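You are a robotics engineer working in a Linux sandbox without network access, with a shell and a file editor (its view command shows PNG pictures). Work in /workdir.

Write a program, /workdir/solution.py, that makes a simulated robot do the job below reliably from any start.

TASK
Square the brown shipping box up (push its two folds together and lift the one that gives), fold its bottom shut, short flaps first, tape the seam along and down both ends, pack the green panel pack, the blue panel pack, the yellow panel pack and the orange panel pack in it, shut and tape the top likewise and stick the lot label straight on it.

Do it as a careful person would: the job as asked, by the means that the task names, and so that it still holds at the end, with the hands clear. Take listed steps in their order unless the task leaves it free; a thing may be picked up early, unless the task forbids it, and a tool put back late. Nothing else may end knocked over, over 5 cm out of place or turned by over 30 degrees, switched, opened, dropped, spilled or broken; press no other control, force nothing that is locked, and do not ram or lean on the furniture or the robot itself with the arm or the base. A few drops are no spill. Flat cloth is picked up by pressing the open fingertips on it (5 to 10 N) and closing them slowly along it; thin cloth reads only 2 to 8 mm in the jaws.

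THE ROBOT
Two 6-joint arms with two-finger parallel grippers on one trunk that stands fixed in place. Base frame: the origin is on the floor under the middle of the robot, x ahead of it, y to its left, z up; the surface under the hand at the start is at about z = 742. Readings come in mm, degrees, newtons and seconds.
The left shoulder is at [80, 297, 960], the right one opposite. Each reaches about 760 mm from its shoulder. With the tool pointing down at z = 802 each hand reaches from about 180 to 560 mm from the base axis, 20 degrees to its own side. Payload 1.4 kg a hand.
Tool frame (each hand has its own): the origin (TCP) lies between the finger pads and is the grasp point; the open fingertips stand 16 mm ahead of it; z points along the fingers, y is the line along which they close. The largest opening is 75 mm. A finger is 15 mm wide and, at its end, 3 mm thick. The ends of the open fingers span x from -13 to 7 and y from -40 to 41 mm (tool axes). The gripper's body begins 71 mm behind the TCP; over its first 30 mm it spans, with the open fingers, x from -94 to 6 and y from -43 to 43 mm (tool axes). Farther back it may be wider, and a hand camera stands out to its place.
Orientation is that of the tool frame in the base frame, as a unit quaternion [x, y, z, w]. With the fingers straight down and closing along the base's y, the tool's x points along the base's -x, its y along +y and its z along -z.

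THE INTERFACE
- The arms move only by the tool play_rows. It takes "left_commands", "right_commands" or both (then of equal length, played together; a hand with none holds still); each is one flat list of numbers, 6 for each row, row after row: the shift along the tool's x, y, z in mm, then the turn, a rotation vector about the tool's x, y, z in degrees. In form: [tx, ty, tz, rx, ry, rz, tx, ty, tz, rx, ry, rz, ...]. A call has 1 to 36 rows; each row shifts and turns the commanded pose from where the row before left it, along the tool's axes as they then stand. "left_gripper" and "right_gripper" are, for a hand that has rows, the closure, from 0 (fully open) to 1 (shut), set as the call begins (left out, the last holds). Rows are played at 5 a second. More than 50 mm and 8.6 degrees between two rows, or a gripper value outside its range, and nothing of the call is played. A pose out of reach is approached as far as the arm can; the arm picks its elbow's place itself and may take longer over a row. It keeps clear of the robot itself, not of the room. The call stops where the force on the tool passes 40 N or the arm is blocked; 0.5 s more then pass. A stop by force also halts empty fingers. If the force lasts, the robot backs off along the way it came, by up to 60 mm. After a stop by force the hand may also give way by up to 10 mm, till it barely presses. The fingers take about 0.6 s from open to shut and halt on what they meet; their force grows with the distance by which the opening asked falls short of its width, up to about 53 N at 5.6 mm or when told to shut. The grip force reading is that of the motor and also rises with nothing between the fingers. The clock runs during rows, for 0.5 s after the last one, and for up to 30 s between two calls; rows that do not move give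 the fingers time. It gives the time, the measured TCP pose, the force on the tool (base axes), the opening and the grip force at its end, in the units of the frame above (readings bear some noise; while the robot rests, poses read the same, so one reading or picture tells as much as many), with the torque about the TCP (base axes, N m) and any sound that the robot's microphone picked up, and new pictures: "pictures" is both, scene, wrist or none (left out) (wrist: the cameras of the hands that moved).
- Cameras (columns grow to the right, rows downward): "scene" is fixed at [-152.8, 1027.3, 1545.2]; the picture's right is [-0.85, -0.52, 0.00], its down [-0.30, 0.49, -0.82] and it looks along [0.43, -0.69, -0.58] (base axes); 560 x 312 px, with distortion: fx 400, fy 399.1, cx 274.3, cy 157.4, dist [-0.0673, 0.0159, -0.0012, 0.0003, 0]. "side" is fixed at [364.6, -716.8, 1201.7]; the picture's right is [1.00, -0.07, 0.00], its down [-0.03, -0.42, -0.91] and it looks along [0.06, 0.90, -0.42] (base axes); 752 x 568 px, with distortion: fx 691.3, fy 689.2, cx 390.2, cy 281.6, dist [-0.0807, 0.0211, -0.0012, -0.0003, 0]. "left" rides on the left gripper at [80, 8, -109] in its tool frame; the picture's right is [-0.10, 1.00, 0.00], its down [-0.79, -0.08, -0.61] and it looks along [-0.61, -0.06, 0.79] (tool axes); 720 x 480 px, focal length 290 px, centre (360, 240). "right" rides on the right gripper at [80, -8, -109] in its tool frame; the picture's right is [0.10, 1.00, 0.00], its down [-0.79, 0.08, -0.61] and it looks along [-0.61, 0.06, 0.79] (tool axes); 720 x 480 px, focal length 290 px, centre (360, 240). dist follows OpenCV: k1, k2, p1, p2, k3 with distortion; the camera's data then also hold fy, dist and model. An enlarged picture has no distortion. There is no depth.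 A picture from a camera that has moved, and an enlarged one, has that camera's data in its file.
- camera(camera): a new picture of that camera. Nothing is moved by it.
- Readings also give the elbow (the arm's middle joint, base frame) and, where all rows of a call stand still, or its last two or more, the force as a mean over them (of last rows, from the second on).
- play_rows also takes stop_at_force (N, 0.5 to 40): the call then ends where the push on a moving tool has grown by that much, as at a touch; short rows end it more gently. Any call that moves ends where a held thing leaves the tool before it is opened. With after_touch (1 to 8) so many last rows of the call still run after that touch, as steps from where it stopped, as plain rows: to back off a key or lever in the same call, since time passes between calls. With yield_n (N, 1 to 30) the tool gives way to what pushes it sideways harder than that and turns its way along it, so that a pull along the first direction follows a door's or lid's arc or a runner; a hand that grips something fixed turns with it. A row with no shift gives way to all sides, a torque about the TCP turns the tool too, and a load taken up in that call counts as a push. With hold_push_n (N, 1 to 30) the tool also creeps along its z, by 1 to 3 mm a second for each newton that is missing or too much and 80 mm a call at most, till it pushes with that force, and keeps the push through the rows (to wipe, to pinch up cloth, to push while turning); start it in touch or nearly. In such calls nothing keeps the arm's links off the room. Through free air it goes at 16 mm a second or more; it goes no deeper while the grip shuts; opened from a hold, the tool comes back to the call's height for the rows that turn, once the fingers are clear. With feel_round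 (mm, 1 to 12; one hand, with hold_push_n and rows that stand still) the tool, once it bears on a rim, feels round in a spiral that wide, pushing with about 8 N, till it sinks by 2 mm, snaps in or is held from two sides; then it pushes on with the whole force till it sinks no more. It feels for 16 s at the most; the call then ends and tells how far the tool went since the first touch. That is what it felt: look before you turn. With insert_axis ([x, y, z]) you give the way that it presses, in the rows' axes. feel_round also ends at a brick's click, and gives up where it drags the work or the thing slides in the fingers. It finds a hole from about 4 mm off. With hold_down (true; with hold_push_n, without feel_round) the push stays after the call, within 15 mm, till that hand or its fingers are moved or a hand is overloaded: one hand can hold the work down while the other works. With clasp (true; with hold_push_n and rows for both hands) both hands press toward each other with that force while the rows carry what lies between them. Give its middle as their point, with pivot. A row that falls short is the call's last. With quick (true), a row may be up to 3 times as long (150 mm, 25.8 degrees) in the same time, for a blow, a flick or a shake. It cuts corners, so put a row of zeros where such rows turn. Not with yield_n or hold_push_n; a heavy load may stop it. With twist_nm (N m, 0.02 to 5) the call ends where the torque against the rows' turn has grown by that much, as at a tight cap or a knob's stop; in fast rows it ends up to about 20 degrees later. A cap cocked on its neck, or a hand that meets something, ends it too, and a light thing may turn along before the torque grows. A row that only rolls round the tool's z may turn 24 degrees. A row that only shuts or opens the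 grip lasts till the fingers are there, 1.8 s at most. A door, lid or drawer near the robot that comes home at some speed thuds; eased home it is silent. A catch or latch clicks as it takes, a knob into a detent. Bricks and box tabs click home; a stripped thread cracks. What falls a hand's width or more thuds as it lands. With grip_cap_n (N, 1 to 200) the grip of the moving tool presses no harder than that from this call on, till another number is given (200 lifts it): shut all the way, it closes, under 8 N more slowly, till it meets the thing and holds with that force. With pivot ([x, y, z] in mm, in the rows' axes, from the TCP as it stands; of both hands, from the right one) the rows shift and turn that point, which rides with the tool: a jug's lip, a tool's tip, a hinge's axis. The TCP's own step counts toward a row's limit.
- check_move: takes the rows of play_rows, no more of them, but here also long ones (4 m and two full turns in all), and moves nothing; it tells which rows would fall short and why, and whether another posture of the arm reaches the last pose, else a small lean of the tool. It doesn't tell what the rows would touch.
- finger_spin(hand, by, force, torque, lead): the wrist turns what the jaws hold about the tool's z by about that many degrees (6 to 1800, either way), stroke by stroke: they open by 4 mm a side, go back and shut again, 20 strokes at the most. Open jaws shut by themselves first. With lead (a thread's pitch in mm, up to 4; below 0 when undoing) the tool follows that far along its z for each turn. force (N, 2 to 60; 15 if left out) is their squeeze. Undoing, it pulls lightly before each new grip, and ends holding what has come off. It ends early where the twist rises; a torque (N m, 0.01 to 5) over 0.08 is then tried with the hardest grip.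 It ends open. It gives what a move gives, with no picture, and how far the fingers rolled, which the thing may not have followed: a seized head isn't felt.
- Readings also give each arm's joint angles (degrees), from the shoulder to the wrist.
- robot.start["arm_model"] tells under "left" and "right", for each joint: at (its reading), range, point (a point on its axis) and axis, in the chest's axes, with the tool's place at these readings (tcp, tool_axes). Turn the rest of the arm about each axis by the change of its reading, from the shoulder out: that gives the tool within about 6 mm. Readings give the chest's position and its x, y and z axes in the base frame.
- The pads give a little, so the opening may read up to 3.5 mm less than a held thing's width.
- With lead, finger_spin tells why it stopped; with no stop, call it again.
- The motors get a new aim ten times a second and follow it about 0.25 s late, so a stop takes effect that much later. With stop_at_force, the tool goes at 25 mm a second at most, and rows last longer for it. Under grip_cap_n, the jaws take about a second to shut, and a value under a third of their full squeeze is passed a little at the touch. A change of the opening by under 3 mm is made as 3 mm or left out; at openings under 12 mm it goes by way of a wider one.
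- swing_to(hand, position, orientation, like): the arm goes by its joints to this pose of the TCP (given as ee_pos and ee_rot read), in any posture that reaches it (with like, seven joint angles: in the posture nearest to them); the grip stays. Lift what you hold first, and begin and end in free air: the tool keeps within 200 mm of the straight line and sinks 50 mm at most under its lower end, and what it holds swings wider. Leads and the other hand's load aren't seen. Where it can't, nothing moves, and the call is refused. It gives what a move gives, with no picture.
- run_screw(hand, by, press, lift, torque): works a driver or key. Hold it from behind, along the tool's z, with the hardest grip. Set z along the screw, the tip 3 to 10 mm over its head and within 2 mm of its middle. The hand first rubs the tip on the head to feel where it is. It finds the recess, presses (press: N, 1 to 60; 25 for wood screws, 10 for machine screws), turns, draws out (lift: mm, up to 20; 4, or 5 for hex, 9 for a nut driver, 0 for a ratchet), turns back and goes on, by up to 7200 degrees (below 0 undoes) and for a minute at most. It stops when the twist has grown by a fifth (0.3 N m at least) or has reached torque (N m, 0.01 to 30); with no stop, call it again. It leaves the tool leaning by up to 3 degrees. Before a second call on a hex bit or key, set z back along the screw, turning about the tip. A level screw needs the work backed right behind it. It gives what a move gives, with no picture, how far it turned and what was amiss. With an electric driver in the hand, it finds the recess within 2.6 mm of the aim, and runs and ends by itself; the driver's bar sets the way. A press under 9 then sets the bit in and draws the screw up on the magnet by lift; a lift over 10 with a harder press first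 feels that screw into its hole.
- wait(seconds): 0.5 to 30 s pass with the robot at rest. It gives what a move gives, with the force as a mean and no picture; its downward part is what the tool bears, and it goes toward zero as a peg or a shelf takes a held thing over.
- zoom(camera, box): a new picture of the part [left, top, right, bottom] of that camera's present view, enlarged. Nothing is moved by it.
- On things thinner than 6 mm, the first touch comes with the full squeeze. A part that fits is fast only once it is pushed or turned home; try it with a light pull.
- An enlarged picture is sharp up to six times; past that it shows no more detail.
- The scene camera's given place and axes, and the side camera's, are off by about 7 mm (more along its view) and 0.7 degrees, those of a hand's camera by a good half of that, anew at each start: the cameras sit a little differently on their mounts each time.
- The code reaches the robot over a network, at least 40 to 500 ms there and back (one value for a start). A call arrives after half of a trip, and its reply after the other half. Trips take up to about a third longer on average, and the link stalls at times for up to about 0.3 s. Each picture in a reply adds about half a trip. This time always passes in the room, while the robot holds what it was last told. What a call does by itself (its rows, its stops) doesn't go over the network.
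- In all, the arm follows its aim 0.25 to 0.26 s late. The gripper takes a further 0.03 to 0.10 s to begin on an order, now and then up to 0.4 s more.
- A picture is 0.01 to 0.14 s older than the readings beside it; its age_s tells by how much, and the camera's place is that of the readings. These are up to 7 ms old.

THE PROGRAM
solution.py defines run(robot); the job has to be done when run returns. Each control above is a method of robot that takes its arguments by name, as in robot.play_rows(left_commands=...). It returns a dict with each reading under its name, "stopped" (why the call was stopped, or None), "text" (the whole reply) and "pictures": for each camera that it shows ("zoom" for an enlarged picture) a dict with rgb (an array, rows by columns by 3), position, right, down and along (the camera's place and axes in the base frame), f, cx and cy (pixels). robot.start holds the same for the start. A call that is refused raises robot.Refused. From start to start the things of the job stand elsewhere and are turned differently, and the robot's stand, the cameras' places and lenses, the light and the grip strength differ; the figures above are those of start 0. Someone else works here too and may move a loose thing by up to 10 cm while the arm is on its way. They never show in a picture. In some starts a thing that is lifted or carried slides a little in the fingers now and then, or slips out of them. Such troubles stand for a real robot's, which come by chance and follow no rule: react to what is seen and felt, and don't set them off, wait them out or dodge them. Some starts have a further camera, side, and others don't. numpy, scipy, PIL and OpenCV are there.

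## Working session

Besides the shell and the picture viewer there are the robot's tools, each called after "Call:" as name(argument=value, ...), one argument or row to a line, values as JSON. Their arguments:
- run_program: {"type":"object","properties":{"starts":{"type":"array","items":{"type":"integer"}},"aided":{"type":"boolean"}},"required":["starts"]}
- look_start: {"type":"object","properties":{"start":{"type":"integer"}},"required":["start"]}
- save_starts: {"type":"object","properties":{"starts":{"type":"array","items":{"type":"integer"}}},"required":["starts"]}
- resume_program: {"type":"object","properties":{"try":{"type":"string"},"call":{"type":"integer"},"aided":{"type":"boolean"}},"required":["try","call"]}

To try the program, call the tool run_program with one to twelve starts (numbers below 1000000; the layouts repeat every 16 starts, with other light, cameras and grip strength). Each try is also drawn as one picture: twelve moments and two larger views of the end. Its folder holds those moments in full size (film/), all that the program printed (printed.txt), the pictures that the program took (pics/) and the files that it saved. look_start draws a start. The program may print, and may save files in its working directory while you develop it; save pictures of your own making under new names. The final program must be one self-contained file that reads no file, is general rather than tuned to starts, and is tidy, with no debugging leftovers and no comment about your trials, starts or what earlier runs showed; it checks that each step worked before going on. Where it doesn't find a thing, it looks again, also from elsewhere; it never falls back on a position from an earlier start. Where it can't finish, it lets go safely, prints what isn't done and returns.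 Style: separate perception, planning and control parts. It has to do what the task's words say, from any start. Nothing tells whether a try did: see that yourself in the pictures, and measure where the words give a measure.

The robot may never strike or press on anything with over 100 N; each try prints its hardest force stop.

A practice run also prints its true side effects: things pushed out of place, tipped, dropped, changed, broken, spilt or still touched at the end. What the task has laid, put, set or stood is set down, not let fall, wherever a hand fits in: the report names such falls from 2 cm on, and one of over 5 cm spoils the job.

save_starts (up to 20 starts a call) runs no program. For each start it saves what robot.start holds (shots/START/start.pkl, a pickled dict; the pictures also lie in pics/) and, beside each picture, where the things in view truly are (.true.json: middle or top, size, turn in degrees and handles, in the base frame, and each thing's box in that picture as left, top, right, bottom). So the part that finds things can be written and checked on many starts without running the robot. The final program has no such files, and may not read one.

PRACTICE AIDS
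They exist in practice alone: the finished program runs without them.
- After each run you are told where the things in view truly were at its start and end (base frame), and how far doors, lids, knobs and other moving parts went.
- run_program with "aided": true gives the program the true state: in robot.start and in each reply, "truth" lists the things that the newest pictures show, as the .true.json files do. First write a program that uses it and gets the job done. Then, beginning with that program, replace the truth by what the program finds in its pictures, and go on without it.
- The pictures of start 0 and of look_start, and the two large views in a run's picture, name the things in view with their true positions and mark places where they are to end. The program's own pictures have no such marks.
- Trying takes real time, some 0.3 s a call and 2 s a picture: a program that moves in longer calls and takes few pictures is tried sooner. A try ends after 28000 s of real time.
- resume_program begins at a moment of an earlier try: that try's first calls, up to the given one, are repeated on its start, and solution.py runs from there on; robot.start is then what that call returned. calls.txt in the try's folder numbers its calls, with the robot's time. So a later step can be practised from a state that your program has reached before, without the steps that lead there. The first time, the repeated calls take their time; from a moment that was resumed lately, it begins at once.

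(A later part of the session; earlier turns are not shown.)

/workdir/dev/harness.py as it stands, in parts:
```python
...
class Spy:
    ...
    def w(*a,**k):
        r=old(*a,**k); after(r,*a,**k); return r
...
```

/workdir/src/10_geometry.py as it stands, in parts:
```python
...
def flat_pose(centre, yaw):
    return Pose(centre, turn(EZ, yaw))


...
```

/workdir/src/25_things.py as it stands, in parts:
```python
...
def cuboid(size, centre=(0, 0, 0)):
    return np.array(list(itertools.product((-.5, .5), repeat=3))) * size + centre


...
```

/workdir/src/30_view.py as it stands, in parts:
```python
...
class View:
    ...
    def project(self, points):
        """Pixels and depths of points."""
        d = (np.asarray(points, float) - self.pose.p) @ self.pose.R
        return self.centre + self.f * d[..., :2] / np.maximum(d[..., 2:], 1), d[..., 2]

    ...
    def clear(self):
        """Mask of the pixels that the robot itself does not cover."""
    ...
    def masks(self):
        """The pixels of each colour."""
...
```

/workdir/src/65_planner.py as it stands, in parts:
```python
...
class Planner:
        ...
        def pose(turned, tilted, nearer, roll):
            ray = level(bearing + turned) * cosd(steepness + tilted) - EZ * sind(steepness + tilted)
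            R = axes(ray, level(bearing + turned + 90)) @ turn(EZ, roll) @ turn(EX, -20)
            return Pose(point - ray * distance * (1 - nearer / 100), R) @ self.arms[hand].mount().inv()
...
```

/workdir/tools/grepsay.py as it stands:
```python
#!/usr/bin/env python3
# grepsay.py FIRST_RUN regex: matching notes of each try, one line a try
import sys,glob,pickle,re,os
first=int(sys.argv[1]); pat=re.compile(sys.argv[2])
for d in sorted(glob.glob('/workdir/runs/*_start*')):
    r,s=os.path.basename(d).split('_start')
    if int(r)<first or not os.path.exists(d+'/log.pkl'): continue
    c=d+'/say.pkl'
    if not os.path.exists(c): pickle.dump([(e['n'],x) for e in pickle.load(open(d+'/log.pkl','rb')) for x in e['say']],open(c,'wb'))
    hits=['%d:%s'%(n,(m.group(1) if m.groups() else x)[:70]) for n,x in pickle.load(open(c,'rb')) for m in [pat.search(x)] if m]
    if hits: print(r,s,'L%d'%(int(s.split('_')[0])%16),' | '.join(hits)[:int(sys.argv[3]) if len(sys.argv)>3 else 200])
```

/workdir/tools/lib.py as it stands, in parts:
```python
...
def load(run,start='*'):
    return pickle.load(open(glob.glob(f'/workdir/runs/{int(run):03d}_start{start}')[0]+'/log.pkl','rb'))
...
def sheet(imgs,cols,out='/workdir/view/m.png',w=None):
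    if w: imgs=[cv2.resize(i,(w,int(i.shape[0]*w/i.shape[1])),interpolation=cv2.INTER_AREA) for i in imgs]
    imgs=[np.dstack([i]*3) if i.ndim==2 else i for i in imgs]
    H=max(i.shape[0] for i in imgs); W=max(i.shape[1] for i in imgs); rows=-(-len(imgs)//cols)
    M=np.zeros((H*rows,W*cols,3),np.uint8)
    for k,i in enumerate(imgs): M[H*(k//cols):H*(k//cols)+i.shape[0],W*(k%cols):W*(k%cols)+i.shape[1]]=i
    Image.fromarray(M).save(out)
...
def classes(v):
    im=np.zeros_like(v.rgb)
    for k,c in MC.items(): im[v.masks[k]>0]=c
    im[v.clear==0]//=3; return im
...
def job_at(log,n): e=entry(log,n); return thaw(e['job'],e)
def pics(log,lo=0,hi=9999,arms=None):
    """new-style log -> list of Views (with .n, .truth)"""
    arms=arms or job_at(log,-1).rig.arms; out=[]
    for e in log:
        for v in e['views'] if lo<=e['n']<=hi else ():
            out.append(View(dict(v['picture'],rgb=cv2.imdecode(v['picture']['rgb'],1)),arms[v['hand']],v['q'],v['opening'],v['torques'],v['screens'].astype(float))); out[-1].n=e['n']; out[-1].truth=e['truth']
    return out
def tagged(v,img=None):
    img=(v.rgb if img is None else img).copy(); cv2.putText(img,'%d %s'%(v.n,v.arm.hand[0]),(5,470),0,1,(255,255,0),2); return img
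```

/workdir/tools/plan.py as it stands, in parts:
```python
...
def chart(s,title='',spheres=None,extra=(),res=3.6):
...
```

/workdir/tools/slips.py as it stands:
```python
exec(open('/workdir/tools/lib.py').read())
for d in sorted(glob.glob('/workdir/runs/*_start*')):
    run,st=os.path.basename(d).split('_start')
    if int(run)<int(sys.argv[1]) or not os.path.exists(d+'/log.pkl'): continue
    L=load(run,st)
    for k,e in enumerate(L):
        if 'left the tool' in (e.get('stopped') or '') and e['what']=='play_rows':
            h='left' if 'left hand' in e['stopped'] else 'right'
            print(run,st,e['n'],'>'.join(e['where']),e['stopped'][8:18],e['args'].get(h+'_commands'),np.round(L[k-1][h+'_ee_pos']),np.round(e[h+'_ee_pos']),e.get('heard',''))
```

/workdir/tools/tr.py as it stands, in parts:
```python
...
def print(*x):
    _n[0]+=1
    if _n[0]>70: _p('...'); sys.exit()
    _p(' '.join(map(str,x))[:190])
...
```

View /workdir/view/m.png

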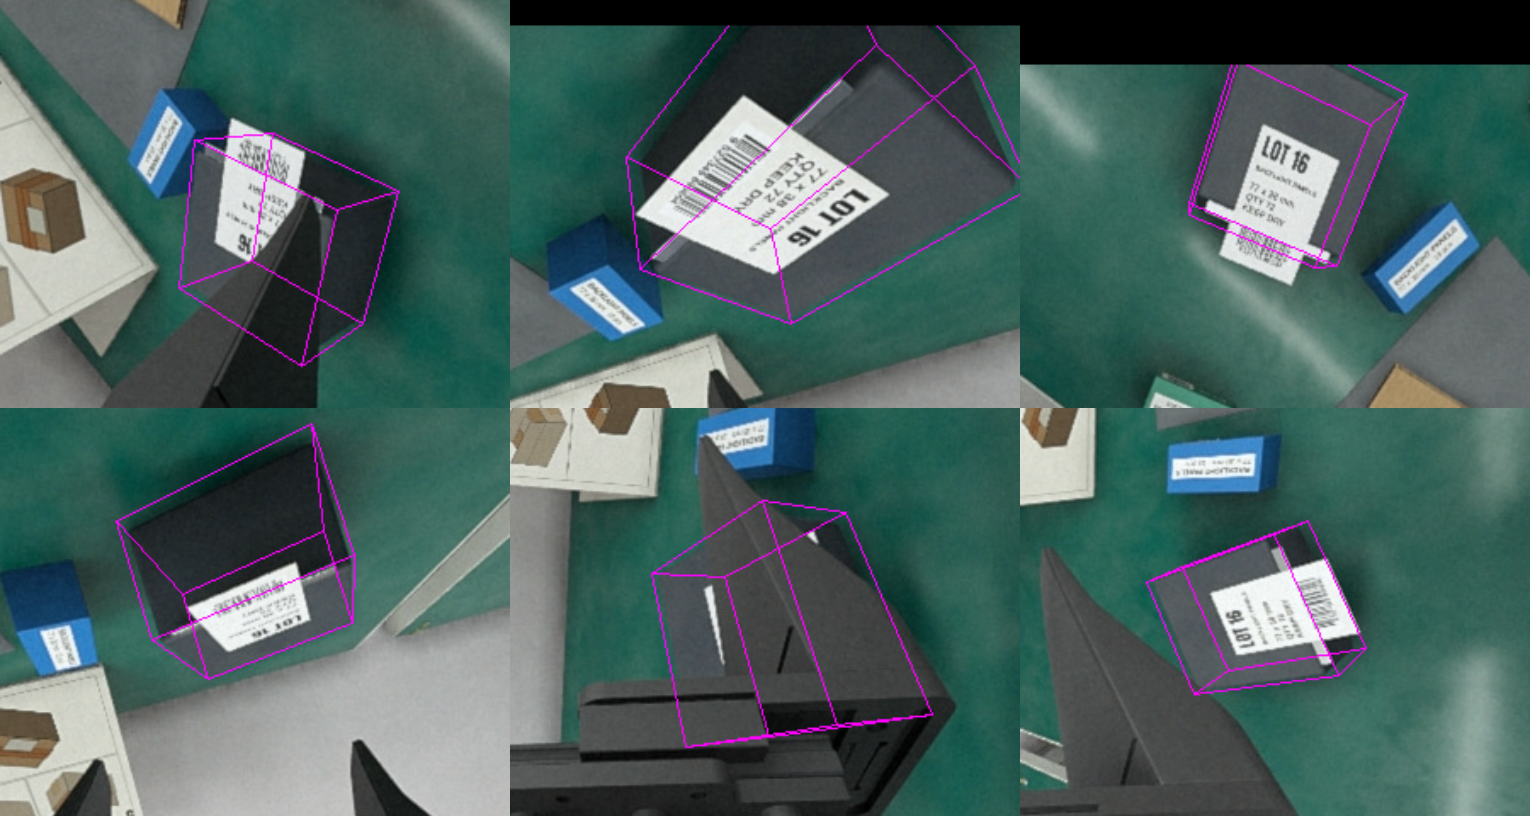

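```bash
cd /workdir && python3 tools/tr.py 84 132 125 150 -t blue | cut -c1-200 | head -30; echo ....; python3 tools/tr.py 84 132 205 270 -t blue | cut -c1-200 | head -30;  echo ....; python3 tools/tr.py 84 132 400 640 -t blue | cut -c1-200 | grep -B1 "blue\|PRINT" | head -50
```

```text
125 314s take>go>travel L   blue(307,132,761)y107 t1
127 315s move_pack>take_pack>take    
       see blue [305.6 130.4 780.7] 107.2 [] share 1.0 doubt 1.07
133 327s take_pack>take>grip L   blue(309,132,761)y106 t2
135 328s take_pack>take>check_load    
       load True [ 6.   1.2 -5. ]
136 331s move_pack>take_pack>take L   blue(306,137,773)y106 t5 stopped:stopped in row 4 (left hand): the held thing left the tool; the comman
       PRINT Trying again: a move was stopped in row 4 (left hand): the held thing left the tool.
137 333s move_box>make_room>recover LR   blue(291,149,814)y106 t4
138 334s look_around>travel>resync    blue(291,149,815)y106 t4
139 337s find>look_around>travel L   blue(293,150,760)y107 t0
....
205 433s find>look_around>travel L   blue(329,181,782)y122 t40
210 437s set_down>find>look_around    
       see blue NOT FOUND
234 471s set_down>find>look_around    
       see blue NOT FOUND | PRINT Trying again: the blue panel pack is not to be seen.
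235 476s move_box>make_room>recover LR cpu2  
       need grip the blue panel pack 20.0
238 480s move_pack>take_pack>take    
       see blue NOT FOUND
262 512s take>find>look_around    
       see blue NOT FOUND
....
400 712s take>find>look_around    blue(329,181,782)y122 t40
418 736s take>find>look_around    
       see blue NOT FOUND
442 770s take>find>look_around    
       see blue NOT FOUND | PRINT Trying again: the blue panel pack is not to be seen.
```

```bash
cd /workdir && python3 tools/tr.py 84 137 100 125 -a -h -t box | cut -c1-220 | head -50; grep -n "^115\b" runs/084_start137/calls.txt | cut -c1-400
```

```text
100 198s go>travel>grip R  r[371,-130,942] F[0,1,0] w0.0 box(425,28,744)y-87 t0 w2 B0/-0/0/0 T0/-0/0/0
101 200s part_folds>go>travel R  r[434,-250,797] F[-2,1,0] w0.0 
102 201s part_folds>confirm_box>look LR  l[416,164,790] F[0,0,0] w0.0 r[433,-250,797] F[-2,0,1] w0.0 
103 201s square>part_folds>confirm_box    
       conf [420.7  30.5 743.2] -86.4 [1.5] share 1.0 doubt 0.85
104 205s square>part_folds>feel_height R  r[425,-66,795] F[0,1,-1] w0.0 
105 207s square>part_folds>feel_height R  r[426,-68,772] F[1,0,4] w0.0 
       ov right -0.12
106 209s square>part_folds>feel_height R  r[435,-247,791] F[1,0,0] w0.0 
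107 211s square>part_folds LR  l[416,164,759] F[0,0,3] w0.0 r[435,-248,768] F[0,0,1] w0.0 
108 212s square>part_folds>settle R  r[433,-251,763] F[0,1,0] w0.0 
109 213s square>part_folds>settle R  r[433,-250,763] F[0,0,-1] w0.0 
110 215s square>part_folds LR  l[416,152,760] F[0,0,0] w0.0 r[431,-235,763] F[0,-1,-1] w0.0 box(425,31,744)y-87 t0 w2 B0/-0/0/0 T0/-0/0/0
111 216s square>part_folds LR  l[415,149,760] F[2,5,0] w0.0 r[431,-232,763] F[1,-5,0] w0.0 box(426,32,744)y-87 t0 w2 B0/-0/0/0 T0/-0/0/0
       ov left 1.44 | ov right 4.13
112 221s square>part_folds LR  l[416,149,760] F[-2,8,0] w0.0 r[432,-222,834] F[0,-9,-1] w0.0 box(426,36,765)y-87 t11 w2 B0/-0/0/0 T0/-0/0/0
       ov left 0.23 | ov right -6.25
113 223s square>part_folds LR  l[416,149,761] F[-1,11,-1] w0.0 r[433,-220,839] F[0,-12,2] w0.0 box(427,36,766)y-87 t12 w2 B0/-0/0/0 T0/-0/0/0
       ov left 0.27 | ov right -4.63
114 224s square>part_folds LR  l[415,148,761] F[0,15,3] w0.0 r[433,-218,841] F[0,-16,4] w0.0 box(427,36,767)y-87 t12 w2 B0/-0/0/0 T0/-0/0/0
       ov left 0.4 | ov right -3.71
115 226s square>part_folds LR  l[416,146,759] F[0,1,2] w0.0 r[434,-217,844] F[2,-3,0] w0.0 box(427,29,748)y-87 t2 w28 B-0/-0/0/-0 T-0/-0/-0/0 stopped:stopped in row 4 (right hand): the force
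       PRINT Trying again: a move was stopped in row 4 (right hand): the force on the tool passed its limit at 40 N (the readings are from after the stop).
116 228s recover LR  l[412,162,803] F[-1,1,-1] w0.0 r[430,-225,888] F[0,1,0] w0.0 box(424,35,744)y-87 t0 w6 B0/-0/0/-0 T0/-0/-0/0
       need look at the work 20.0
117 229s go>travel>resync    
118 231s face>go>travel L  l[368,54,934] F[0,0,-1] w74.8 box(424,35,744)y-87 t0 w6 B0/-0/0/-0 T0/-0/-0/-0
       need look at the work 20.0
119 232s go>travel>resync    
120 234s face>go>travel R  r[371,-128,944] F[-1,0,0] w74.4 
121 235s see_box>watch_box>look LR  l[368,54,934] F[1,0,0] w74.8 r[370,-128,944] F[0,0,0] w74.4 
122 235s square>see_box>watch_box    
       see box [420.   40.1 741.4] -87.1 [5.7] share 0.97 doubt 0.59
123 239s raise_fold>go>travel L  l[415,171,789] F[-3,0,0] w0.0 
124 241s raise_fold>go>travel R  r[429,-221,802] F[-2,0,0] w32.2 
125 242s raise_fold>confirm_box>look LR  l[415,170,789] F[-1,0,0] w0.0 r[429,-221,802] F[0,0,0] w32.2 
115:115 225.8 s play_rows
```

```bash
cd /workdir && python3 tools/tr.py 84 132 139 210 -h -t blue,green | cut -c1-200 | head -50; echo ....;  python3 tools/tr.py 84 132 443 900 -t blue,orange | cut -c1-200 | grep  "blue\|PRINT\|STEP" | head -50
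```

```text
139 337s find>look_around>travel L  l[240,358,1017] F[2,0,1] w74.9 blue(293,150,760)y107 t0 green(276,236,760)y158 t0
162 366s locate>find>look_around    
       see blue [291.4 148.4 780.9] 106.8 [] share 0.99 doubt 0.43 | need grip the blue panel pack 17.51
165 372s move_pack>take_pack>take    
       see blue [291.  148.2 780. ] 107.0 [] share 1.0 doubt 1.12 | need grip the blue panel pack 17.51
168 376s move_pack>take_pack>take    
       see blue [291.1 148.  779.8] 106.8 [] share 1.0 doubt 1.12
173 387s take_pack>take>grip L  l[293,144,775] F[0,0,0] w48.3 blue(294,150,760)y106 t1 green(276,236,760)y158 t0
175 388s take_pack>take>check_load    
       load True [ 5.6  0.8 -4.2]
176 391s move_pack>take_pack>take L  l[292,147,828] F[0,0,-3] w47.4 blue(292,152,811)y106 t3 green(276,236,760)y158 t0
       need put the blue panel pack aside 20.0
177 393s set_down>go>travel L  l[320,179,830] F[-1,0,-1] w47.4 blue(320,182,814)y109 t3 green(276,236,760)y158 t0
178 394s set_down>check_load>look L  l[320,179,830] F[-1,0,-2] w47.0 blue(319,182,814)y109 t3 green(276,236,760)y158 t0
179 394s move_pack>set_down>check_load    
       load True [ 4.9  0.8 -4. ]
180 397s make_room>move_pack>set_down L  l[330,170,798] F[-1,0,9] w45.4 blue(329,178,784)y118 t39 green(276,237,760)y159 t0
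181 399s make_room>move_pack>set_down L  l[332,171,795] F[-3,0,15] w46.1 blue(331,178,784)y115 t39 green(276,237,760)y160 t0
183 402s set_down>release>grip L  l[330,174,782] F[-1,0,1] w58.2 blue(332,180,781)y116 t38 green(276,237,760)y160 t0
184 403s make_room>move_pack>set_down L  l[317,175,830] F[0,1,-1] w58.2 blue(328,180,783)y122 t39 green(276,237,760)y159 t0
186 404s make_room>move_pack>set_down    
       see blue NOT FOUND
187 409s find>look_around>travel L  l[242,360,1017] F[-1,0,-2] w74.9 blue(329,181,782)y122 t40 green(276,237,760)y159 t0
210 437s set_down>find>look_around    
       see blue NOT FOUND
....
443 774s recover LR cpu2  blue(329,181,782)y122 t40 orange(556,-378,761)y-34 t1
       see box [390.1 -43.6 916.2] -93.2 [ 2.5 -2.1 -2.1  0.3 -1.5] share 0.93 doubt 0.85 | STEP 3 fold the bottom shut
       see box [383.6 -43.3 916.6] -87.3 [ 0.8 81.4 81.2 41.6 46. ] share 0.92 doubt 0.83 | STEP 4 tape the bottom
```

```bash
cd /workdir && python3 tools/grepsay.py 84 "see green" 150 | grep "132" | head; cat > /tmp/a.py <<'E'
exec(open('/workdir/tools/plan.py').read())
L=load(84,132); last=None
for e in L:
    if e.get('job') and e['n']<215:
        g=job_at(L,e['n']).scene['green']
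        p=g.pose and (g.pose.p.round(),round(g.pose.yaw),g.size)
        if str(p)!=last: print(e['n'],e['where'][-3:],p)
        last=str(p)
V=pics(L,164,186); print([v.n for v in V])
sheet([tagged(v) for v in V]+[chart(job_at(L,177).scene,res=2)],3,w=520)
E
timeout 550 python3 /tmp/a.py | tail -40
```

```text
084 132 L4 38:see green [273.8 235.4 779.9] 158.4 [] share 1.0 doubt 0.75 | 38:see green [273.8 235.4 780.6] 158.4 [] share 1.0 doubt 0.75 | 630:see green [274.4
084 147 L3 38:see green [279.7 132.9 779.1] -1.5 [] share 1.0 doubt 0.64 | 38:see green [279.7 132.9 780. ] -1.5 [] share 1.0 doubt 0.64 | 275:see green [279.6 1
0 ['__init__'] None
38 ['survey', 'look_around', 'look'] (array([274., 235., 780.]), 158, array([82., 46., 40.]))
165 ['move_pack', 'take_pack', 'take'] (array([199., 157., 780.]), 88, array([82., 46., 40.]))
[164, 167, 174, 178, 185]
```

View /workdir/view/m.png

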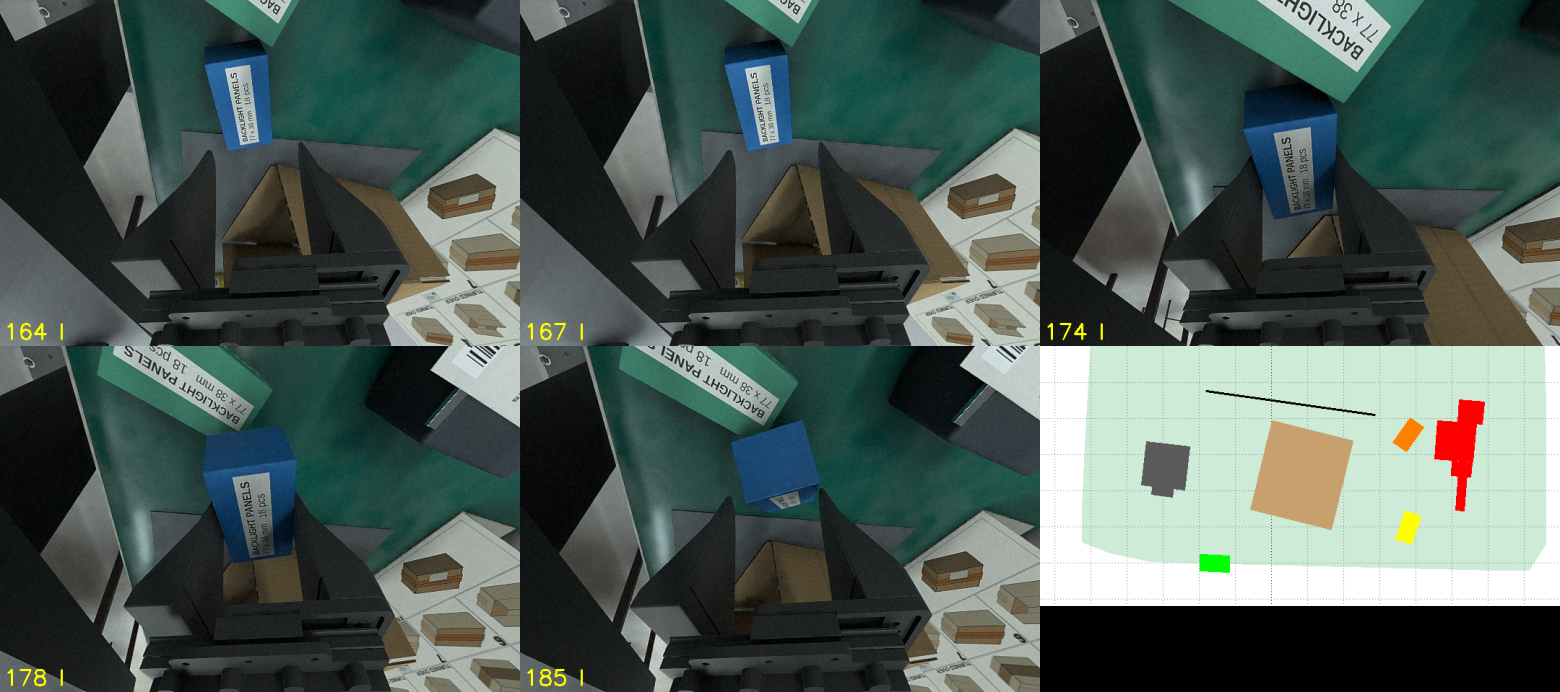

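```bash
cd /workdir && cat tools/packviews.py tools/packtest.py; cat > /tmp/a.py <<'E'
exec(open('/workdir/tools/plan.py').read())
ims=[]
for r,s,lo,hi in ((84,132,164,164),(84,141,313,313)):
    L=load(r,s)
    for v in pics(L,lo,hi):
        c=classes(v); c[v.masks['label on green']>0]=(255,0,255); ims+=[tagged(v),c]
sheet(ims,2)
E
timeout 550 python3 /tmp/a.py | tail -40
```

```text
exec(open('/workdir/tools/lib.py').read())
out=[]
for d in sorted(glob.glob('/workdir/runs/*_start*')):
    run,st=os.path.basename(d).split('_start')
    if int(run)<int(sys.argv[1]) or not os.path.exists(d+'/log.pkl'): continue
    L=load(run,st); seen=0
    for k,e in enumerate(L[:-1]):
        if e['views'] and len(e['where'])>1 and e['where'][-2] in('take','set_down') and any(s.startswith('see ') and s.split()[1] in PACK_COLOURS for s in L[k+1]['say']):
            c=[s.split()[1] for s in L[k+1]['say'] if s.startswith('see ')][0]
            t=L[k+1]['truth'].get(c+' panel pack')
            if not t or c+' panel pack' not in e['fresh']: continue
            j=job_at(L,e['n']); v=pics(L,e['n'],e['n'],j.rig.arms)[0]
            v.tag=f'{run}_{st}:{e["n"]}'; v.colour=c; v.t=t; v.truth=None
            if np.linalg.norm(v.tool.p[:2]-t['centre'][:2])<110: out.append(v)
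pickle.dump(out,open('/tmp/packviews.pkl','wb')); print(len(out))
exec(open('/workdir/tools/lib.py').read())
V=pickle.load(open('/tmp/packviews.pkl','rb'))
res={c:[] for c in PACK_COLOURS}; fp=[]
for k,v in enumerate(V):
    if v.t['tilt']>5: continue
    th=pack(v.colour); T=flat_pose((*v.t['centre'][:2],th.z),v.t['yaw']); s=fit_shape(th.shape,[v],T@flat_pose((4,-4,0),4))
    res[v.colour].append((s.share,s.doubt,abs(wrap(s.pose.yaw-T.yaw)),s.length))
    if not s.sound(.8): print(v.tag,v.colour,'%.2f %.1f'%(s.share,s.doubt),s.pose.p-T.p)
    if v.colour in('yellow','orange'):
        g=pack('green'); s=search_shape(g.shape,[v],g.z,g.yaws)
        if s.doubt<4: fp.append((round(s.share,2),round(s.doubt,1),round(s.length),v.tag))
    v.outlines={}; v.__dict__.pop('masks'); v.__dict__.pop('tints')
np.set_printoptions(precision=2)
r=res['green']; print(len(r),np.percentile(r,(0,5,50,95,100),axis=0).T)
print([tuple(map(str,f)) for f in sorted(fp)[::-1][:10]],len(fp))
```

View /workdir/view/m.png

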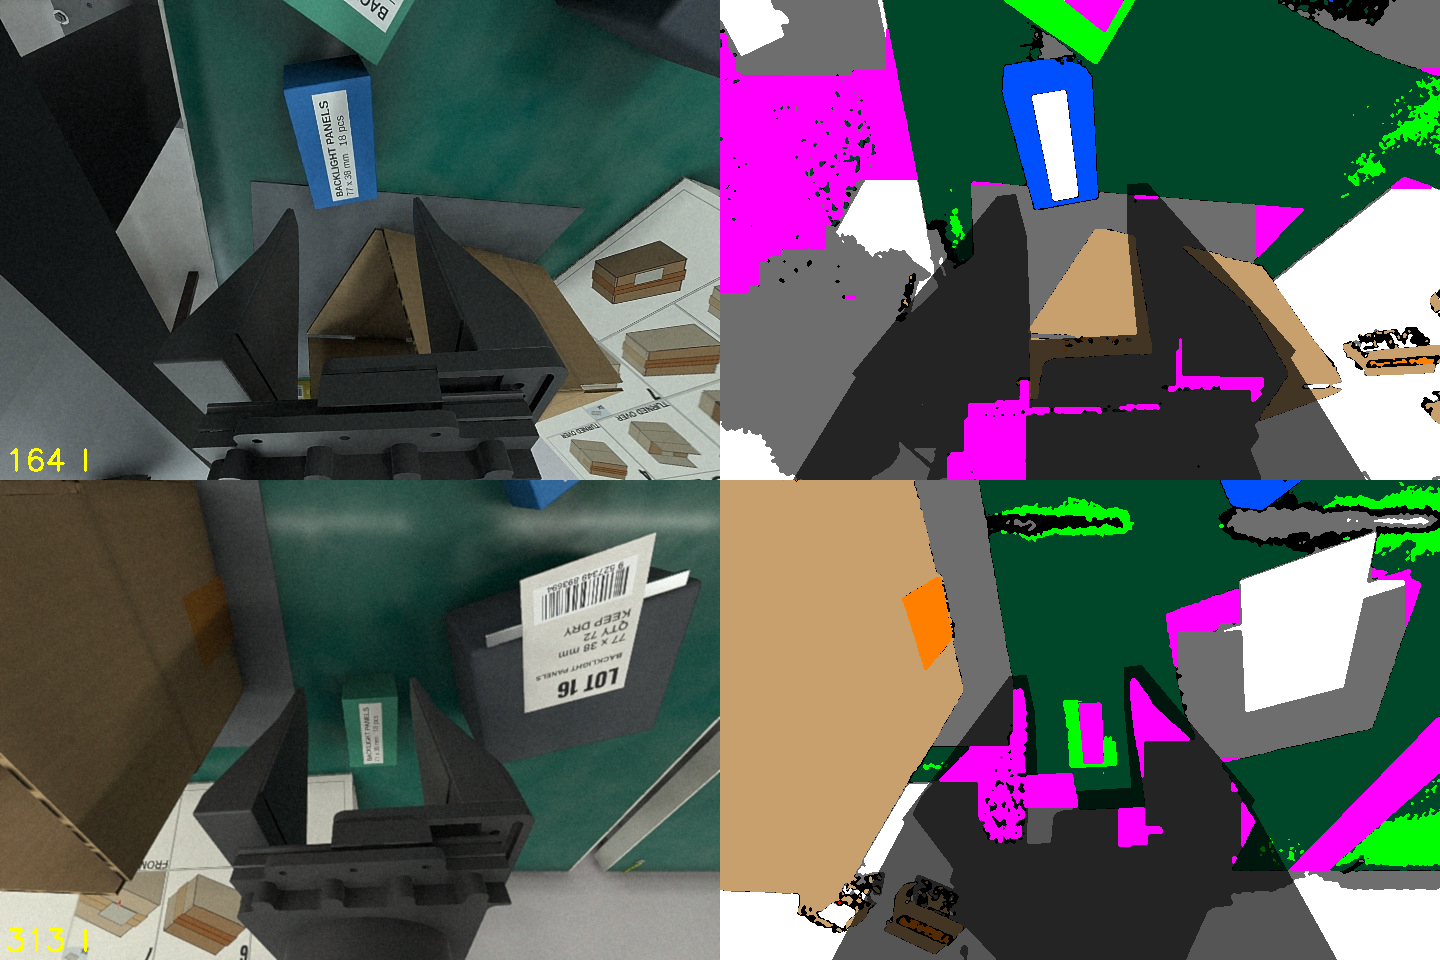

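```bash
cd /workdir && head -24 src/10_geometry.py; cat > /tmp/a.py <<'E'
exec(open('/workdir/tools/plan.py').read())
from scipy import ndimage
T=[];F=[]
for d in sorted(glob.glob('/workdir/runs/08[34]_start*')):
    run,st=os.path.basename(d).split('_start'); L=load(run,st)
    V=pics(L,28,420)
    for v in V[:8]+V[8::3][:14]:
        t=v.truth.get('green panel pack')
        if not t or abs(t['centre'][2]-760)>3: continue
        a,b,light=v.tints; table=(a<-.22)&(b>-.02)&(b<.4); neutral=(np.abs(a)<.14)&(np.abs(b)<.15)
        narrow=cv2.morphologyEx((~table).astype(np.uint8),cv2.MORPH_TOPHAT,np.ones((55,55))); narrow=cv2.morphologyEx(narrow,cv2.MORPH_OPEN,np.ones((3,3)))
        n,pieces=cv2.connectedComponents(narrow,connectivity=4); rims=cv2.dilate(pieces.astype(np.uint16),np.ones((5,5)))*(pieces==0)
        mean=lambda val,w: np.bincount(w.ravel(),val.ravel(),n)/np.maximum(np.bincount(w.ravel(),minlength=n),1)
        f=np.column_stack([mean(neutral,pieces),mean(table,rims),mean(light,pieces)-mean(light,rims),mean(light,pieces)-np.median(light[table]),np.bincount(pieces.ravel(),v.clear.ravel(),n)])
        px,dp=v.project(flat_pose((*t['centre'][:2],780),t['yaw'])@cuboid((73,19,0))); m=np.zeros_like(narrow)
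        if dp.min()>20: cv2.fillConvexPoly(m,cv2.convexHull(px.astype(np.int32)),1)
        ins=mean(cv2.dilate(m,np.ones((9,9))),pieces)
        for k in range(1,n):
            if f[k,4]<60: continue
            if ins[k]>.8: T.append(f[k])
            elif ins[k]==0 and f[k,0]>.6: F.append(f[k])
T=np.array(T);F=np.array(F); np.set_printoptions(precision=2)
print(len(T),len(F)); print(np.percentile(T,(1,3,10,50,90),axis=0).T); print(np.percentile(F,(10,50,90,97,99),axis=0).T)
for r,l in ((.4,0),(.5,0),(.6,0),(.5,.05),(.5,.1),(.65,.05)):
    print(r,l,*[((X[:,0]>.6)&(X[:,1]>r)&(X[:,2]>l)).mean().round(3) for X in (T,F)])
for r,l in ((.4,.2),(.5,.2),(.5,.3),(.6,.3),(.5,.4)):
    print(r,l,*[((X[:,0]>.6)&(X[:,1]>r)&(X[:,3]>l)).mean().round(3) for X in (T,F)])
E
timeout 570 python3 /tmp/a.py | tail -40
```

```text
import itertools
import re
from functools import cached_property, lru_cache, partial

import cv2
import numpy as np
from scipy.ndimage import map_coordinates
from scipy.spatial.distance import cdist
from scipy.spatial.transform import Rotation

# ======================================================================================
# Geometry (mm and degrees, base frame)
# ======================================================================================

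EX, EY, EZ = np.eye(3)
HANDS = ('left', 'right')
SIDE = {'left': 1, 'right': -1}
OTHER = {'left': 'right', 'right': 'left'}
TABLE_Z = 740.0
MAT_Z = 742.0


class Failure(Exception):
    """A step cannot be completed."""
174 2305
[[   0.72    0.76    0.83    0.91    0.95]
 [   0.65    0.82    0.92    0.99    1.  ]
 [   0.19    0.24    0.28    0.34    0.38]
 [   0.44    0.6     0.66    0.76    0.87]
 [ 115.68  132.57  177.    533.   1547.6 ]]
[[   0.8     0.93    0.97    0.98    0.98]
 [   0.52    0.61    0.82    0.96    0.99]
 [  -0.06    0.13    0.44    0.53    0.6 ]
 [  -0.4     0.17    0.64    0.74    0.82]
 [ 105.    377.   1298.8  4450.6  9417.6 ]]
0.4 0 1.0 0.81
0.5 0 1.0 0.784
0.6 0 1.0 0.488
0.5 0.05 1.0 0.7
0.5 0.1 0.989 0.534
0.65 0.05 0.994 0.266
0.4 0.2 0.994 0.47
0.5 0.2 0.994 0.453
0.5 0.3 0.989 0.385
0.6 0.3 0.989 0.244
0.5 0.4 0.989 0.29
```

```bash
cd /workdir && python3 tools/tr.py 84 132 @6 @8 -t blue,green | cut -c1-200 | head -75
```

```text
627 1215s flip    blue(329,181,782)y122 t40 green(276,237,760)y159 t0
       STEP 6 pack the green panel pack | need grip the green panel pack 2.78
630 1220s put_in>take_pack>take    
       see green [274.4 236.7 779.9] 159.8 [] share 1.0 doubt 1.43
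634 1228s take_pack>take>shift L   blue(329,181,781)y122 t39 green(276,238,760)y159 t0
635 1232s take_pack>take>grip L   blue(337,180,779)y125 t32 green(271,239,760)y160 t0
636 1233s take>check_load>look L   blue(335,182,778)y125 t31 green(268,243,760)y160 t0
637 1233s take_pack>take>check_load    blue(333,182,778)y125 t31 green(266,244,760)y160 t0
       load True [2.9 0.  0.1]
638 1236s put_in>take_pack>take L   blue(338,175,783)y125 t44 green(271,239,803)y160 t2
639 1237s face>go>travel R   blue(337,176,783)y125 t44 green(271,239,803)y160 t2
641 1239s put_in>see_box>watch_box    
       see box [391.1 -35.4 843.1] -94.4 [-1.1  3.1 -3.1  0.   1.3] share 0.97 doubt 1.3
643 1240s put_in>way_in>check_load    
       load True [ 3.7 -0.   1.6] | need reach into the box 20.0
644 1244s put_in>go>travel R   blue(337,176,783)y125 t44 green(270,239,803)y160 t2
645 1248s put_in>go>travel L   blue(357,147,781)y-57 t90 green(408,-35,958)y84 t17
647 1250s put_in>way_in>check_load    
       load True [ 4.  -0.   1.9] | need reach into the box 20.0
648 1254s pack>put_in L   blue(357,147,781)y-57 t90 green(419,-34,812)y86 t9
649 1255s pack>put_in>settle L   blue(357,147,781)y-57 t90 green(422,-35,813)y86 t9
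650 1256s pack>put_in>settle L   blue(357,147,781)y-57 t90 green(423,-36,814)y86 t10
651 1258s pack>put_in L   blue(357,147,781)y-57 t90 green(420,-34,782)y86 t9
652 1260s pack>put_in L   blue(357,147,781)y-57 t90 green(421,-35,773)y86 t9
654 1263s put_in>release>grip L   blue(357,147,781)y-57 t90 green(422,-35,768)y87 t3
657 1268s pack>put_in    
       STEP 7 pack the blue panel pack | need grip the blue panel pack 15.68
660 1273s move_pack>take_pack>take    
       see blue NOT FOUND
684 1305s take>find>look_around    
       see blue [354.9 145.4 822.4] 33.1 [] share 0.96 doubt 1.05 | need grip the blue panel pack 20.0
687 1312s move_pack>take_pack>take    
       see blue [354.4 145.2 822.3] 33.2 [] share 1.0 doubt 1.88
696 1327s take_pack>take>check_load    
       load True [-4.6 -0.3 -3.5]
697 1330s move_pack>take_pack>take L   blue(351,149,831)y-25 t91 green(422,-35,768)y87 t3
       need put the blue panel pack aside 20.0
698 1332s set_down>go>travel L   blue(299,164,834)y-63 t91 green(422,-35,768)y87 t3
700 1333s move_pack>set_down>check_load    
       load True [-4.9 -0.4 -3. ]
701 1336s put_in>move_pack>set_down L   blue(300,162,790)y-93 t91 green(422,-35,768)y87 t3
702 1338s put_in>move_pack>set_down L   blue(301,162,782)y-96 t91 green(422,-35,768)y87 t3
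703 1339s set_down>release>shift L   blue(301,162,781)y-97 t91 green(422,-35,768)y87 t3
704 1341s set_down>release>grip L   blue(301,162,781)y-73 t90 green(422,-35,768)y87 t3
707 1344s put_in>move_pack>set_down    
       see blue [298.6 160.9 822.4] 15.0 [] share 1.0 doubt 1.89 | need grip the blue panel pack 20.0
710 1347s put_in>take_pack>take    
       see blue [299.  161.3 822.5] 15.3 [] share 1.0 doubt 1.68
717 1361s take_pack>take>grip L   blue(301,162,781)y102 t90 green(422,-35,768)y87 t3
718 1362s take>check_load>look L   blue(301,162,781)y103 t90 green(422,-35,768)y87 t3
719 1362s take_pack>take>check_load    
       load True [-4.6  0.1 -4.8]
720 1365s put_in>take_pack>take L   blue(296,164,834)y-1 t90 green(422,-35,768)y87 t3
721 1368s face>go>travel R   blue(296,164,834)y-2 t90 green(422,-35,768)y87 t3
722 1369s see_box>watch_box>look R   blue(296,164,834)y-1 t90 green(422,-35,768)y87 t3
723 1369s put_in>see_box>watch_box    
       see box [391.9 -36.9 843.1] -95.2 [-1.2  2.8 -3.1  6.1  1.4] share 0.94 doubt 1.38
725 1371s put_in>way_in>check_load    
       load True [-4.5  0.2 -5.2] | need reach into the box 8.33
727 1381s put_in>go>travel L   blue(367,-29,977)y124 t99 green(422,-35,768)y87 t3
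729 1382s put_in>way_in>check_load    
       load True [-4.7  0.2 -5.3] | need reach into the box 8.48
730 1387s pack>put_in L   blue(362,-31,834)y-23 t84 green(422,-35,768)y87 t3
731 1388s pack>put_in>settle L   blue(363,-32,833)y-24 t84 green(422,-35,768)y87 t3
732 1389s pack>put_in>settle L   blue(363,-32,834)y-24 t84 green(422,-35,768)y87 t3
733 1391s pack>put_in L   blue(361,-30,799)y-26 t83 green(422,-35,768)y87 t3
734 1392s pack>put_in L   blue(362,-30,790)y-25 t83 green(422,-35,768)y87 t3
736 1395s put_in>release>grip L   blue(359,-27,788)y-5 t88 green(422,-35,768)y87 t3
737 1399s pack>put_in L   blue(357,-27,787)y175 t90 green(422,-35,768)y87 t3
739 1400s pack>put_in    
...
```

```bash
cd /workdir && python3 tools/slips.py 72 | cut -c1-220 | tail -30
```

```text
072 71 159 stand_up>move_box>make_room>move_pack>take_pack>take in row 7 ( 7 [314. 170. 772.] [313. 170. 828.] 
073 69 370 pack>go>travel in row 10  28 [ 354. -387.  829.] [ 457. -243.  940.] thud
073 94 337 pack>take_pack>take in row 7 ( 7 [419. 408. 777.] [418. 405. 832.] 
075 89 255 tape>turn_gun>set_down>go>travel in row 11  19 [ 383. -379.  821.] [ 371. -376.  831.] 
075 92 168 tape>turn_gun>take in row 8 ( 8 [ 426. -458.  768.] [ 431. -458.  828.] 
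081 84 134 stand_up>move_box>make_room>move_pack>take_pack>take in row 4 ( 7 [383. 132. 777.] [382. 128. 802.] 
083 100 126 stand_up>move_box>make_room>move_pack>take_pack>take in row 4 ( 7 [307. 126. 777.] [302. 129. 797.] 
083 110 79 square>lay_sleeve_out>make_room>move_pack>take_pack>take in row 4 ( 7 [ 347. -403.  760.] [ 340. -400.  780.] 
083 110 436 pack>take_pack>take in row 7 ( 7 [ 343. -371.  772.] [ 338. -369.  827.] 
083 110 599 tape>lay_tape>go>travel in row 28  30 [ 396. -513.  907.] [ 561. -188. 1063.] rip, snap, thud
083 111 584 recover in row 6 ( 7 [ 350. -457.  821.] [ 356. -466.  860.] 
083 96 351 pack>go>travel in row 6 ( 26 [ 318. -212.  829.] [ 365. -209.  892.] 
083 96 396 pack>go>travel in row 7 ( 25 [ 340. -212.  826.] [ 389. -212.  906.] 
084 132 136 stand_up>move_box>make_room>move_pack>take_pack>take in row 4 ( 7 [308. 127. 777.] [305. 131. 798.] 
084 134 306 pack>put_in>take_pack>take in row 7 ( 7 [477. 361. 774.] [474. 359. 830.] 
084 134 440 pack>put_in>take_pack>take in row 7 ( 7 [ 515. -333.  778.] [ 515. -333.  835.] 
084 137 320 pack>put_in>move_pack>take_pack>take in row 6 ( 7 [374. 298. 773.] [378. 298. 820.] 
084 141 282 pack>put_in>take_pack>take in row 7 ( 7 [421. 203. 774.] [422. 204. 828.] 
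```

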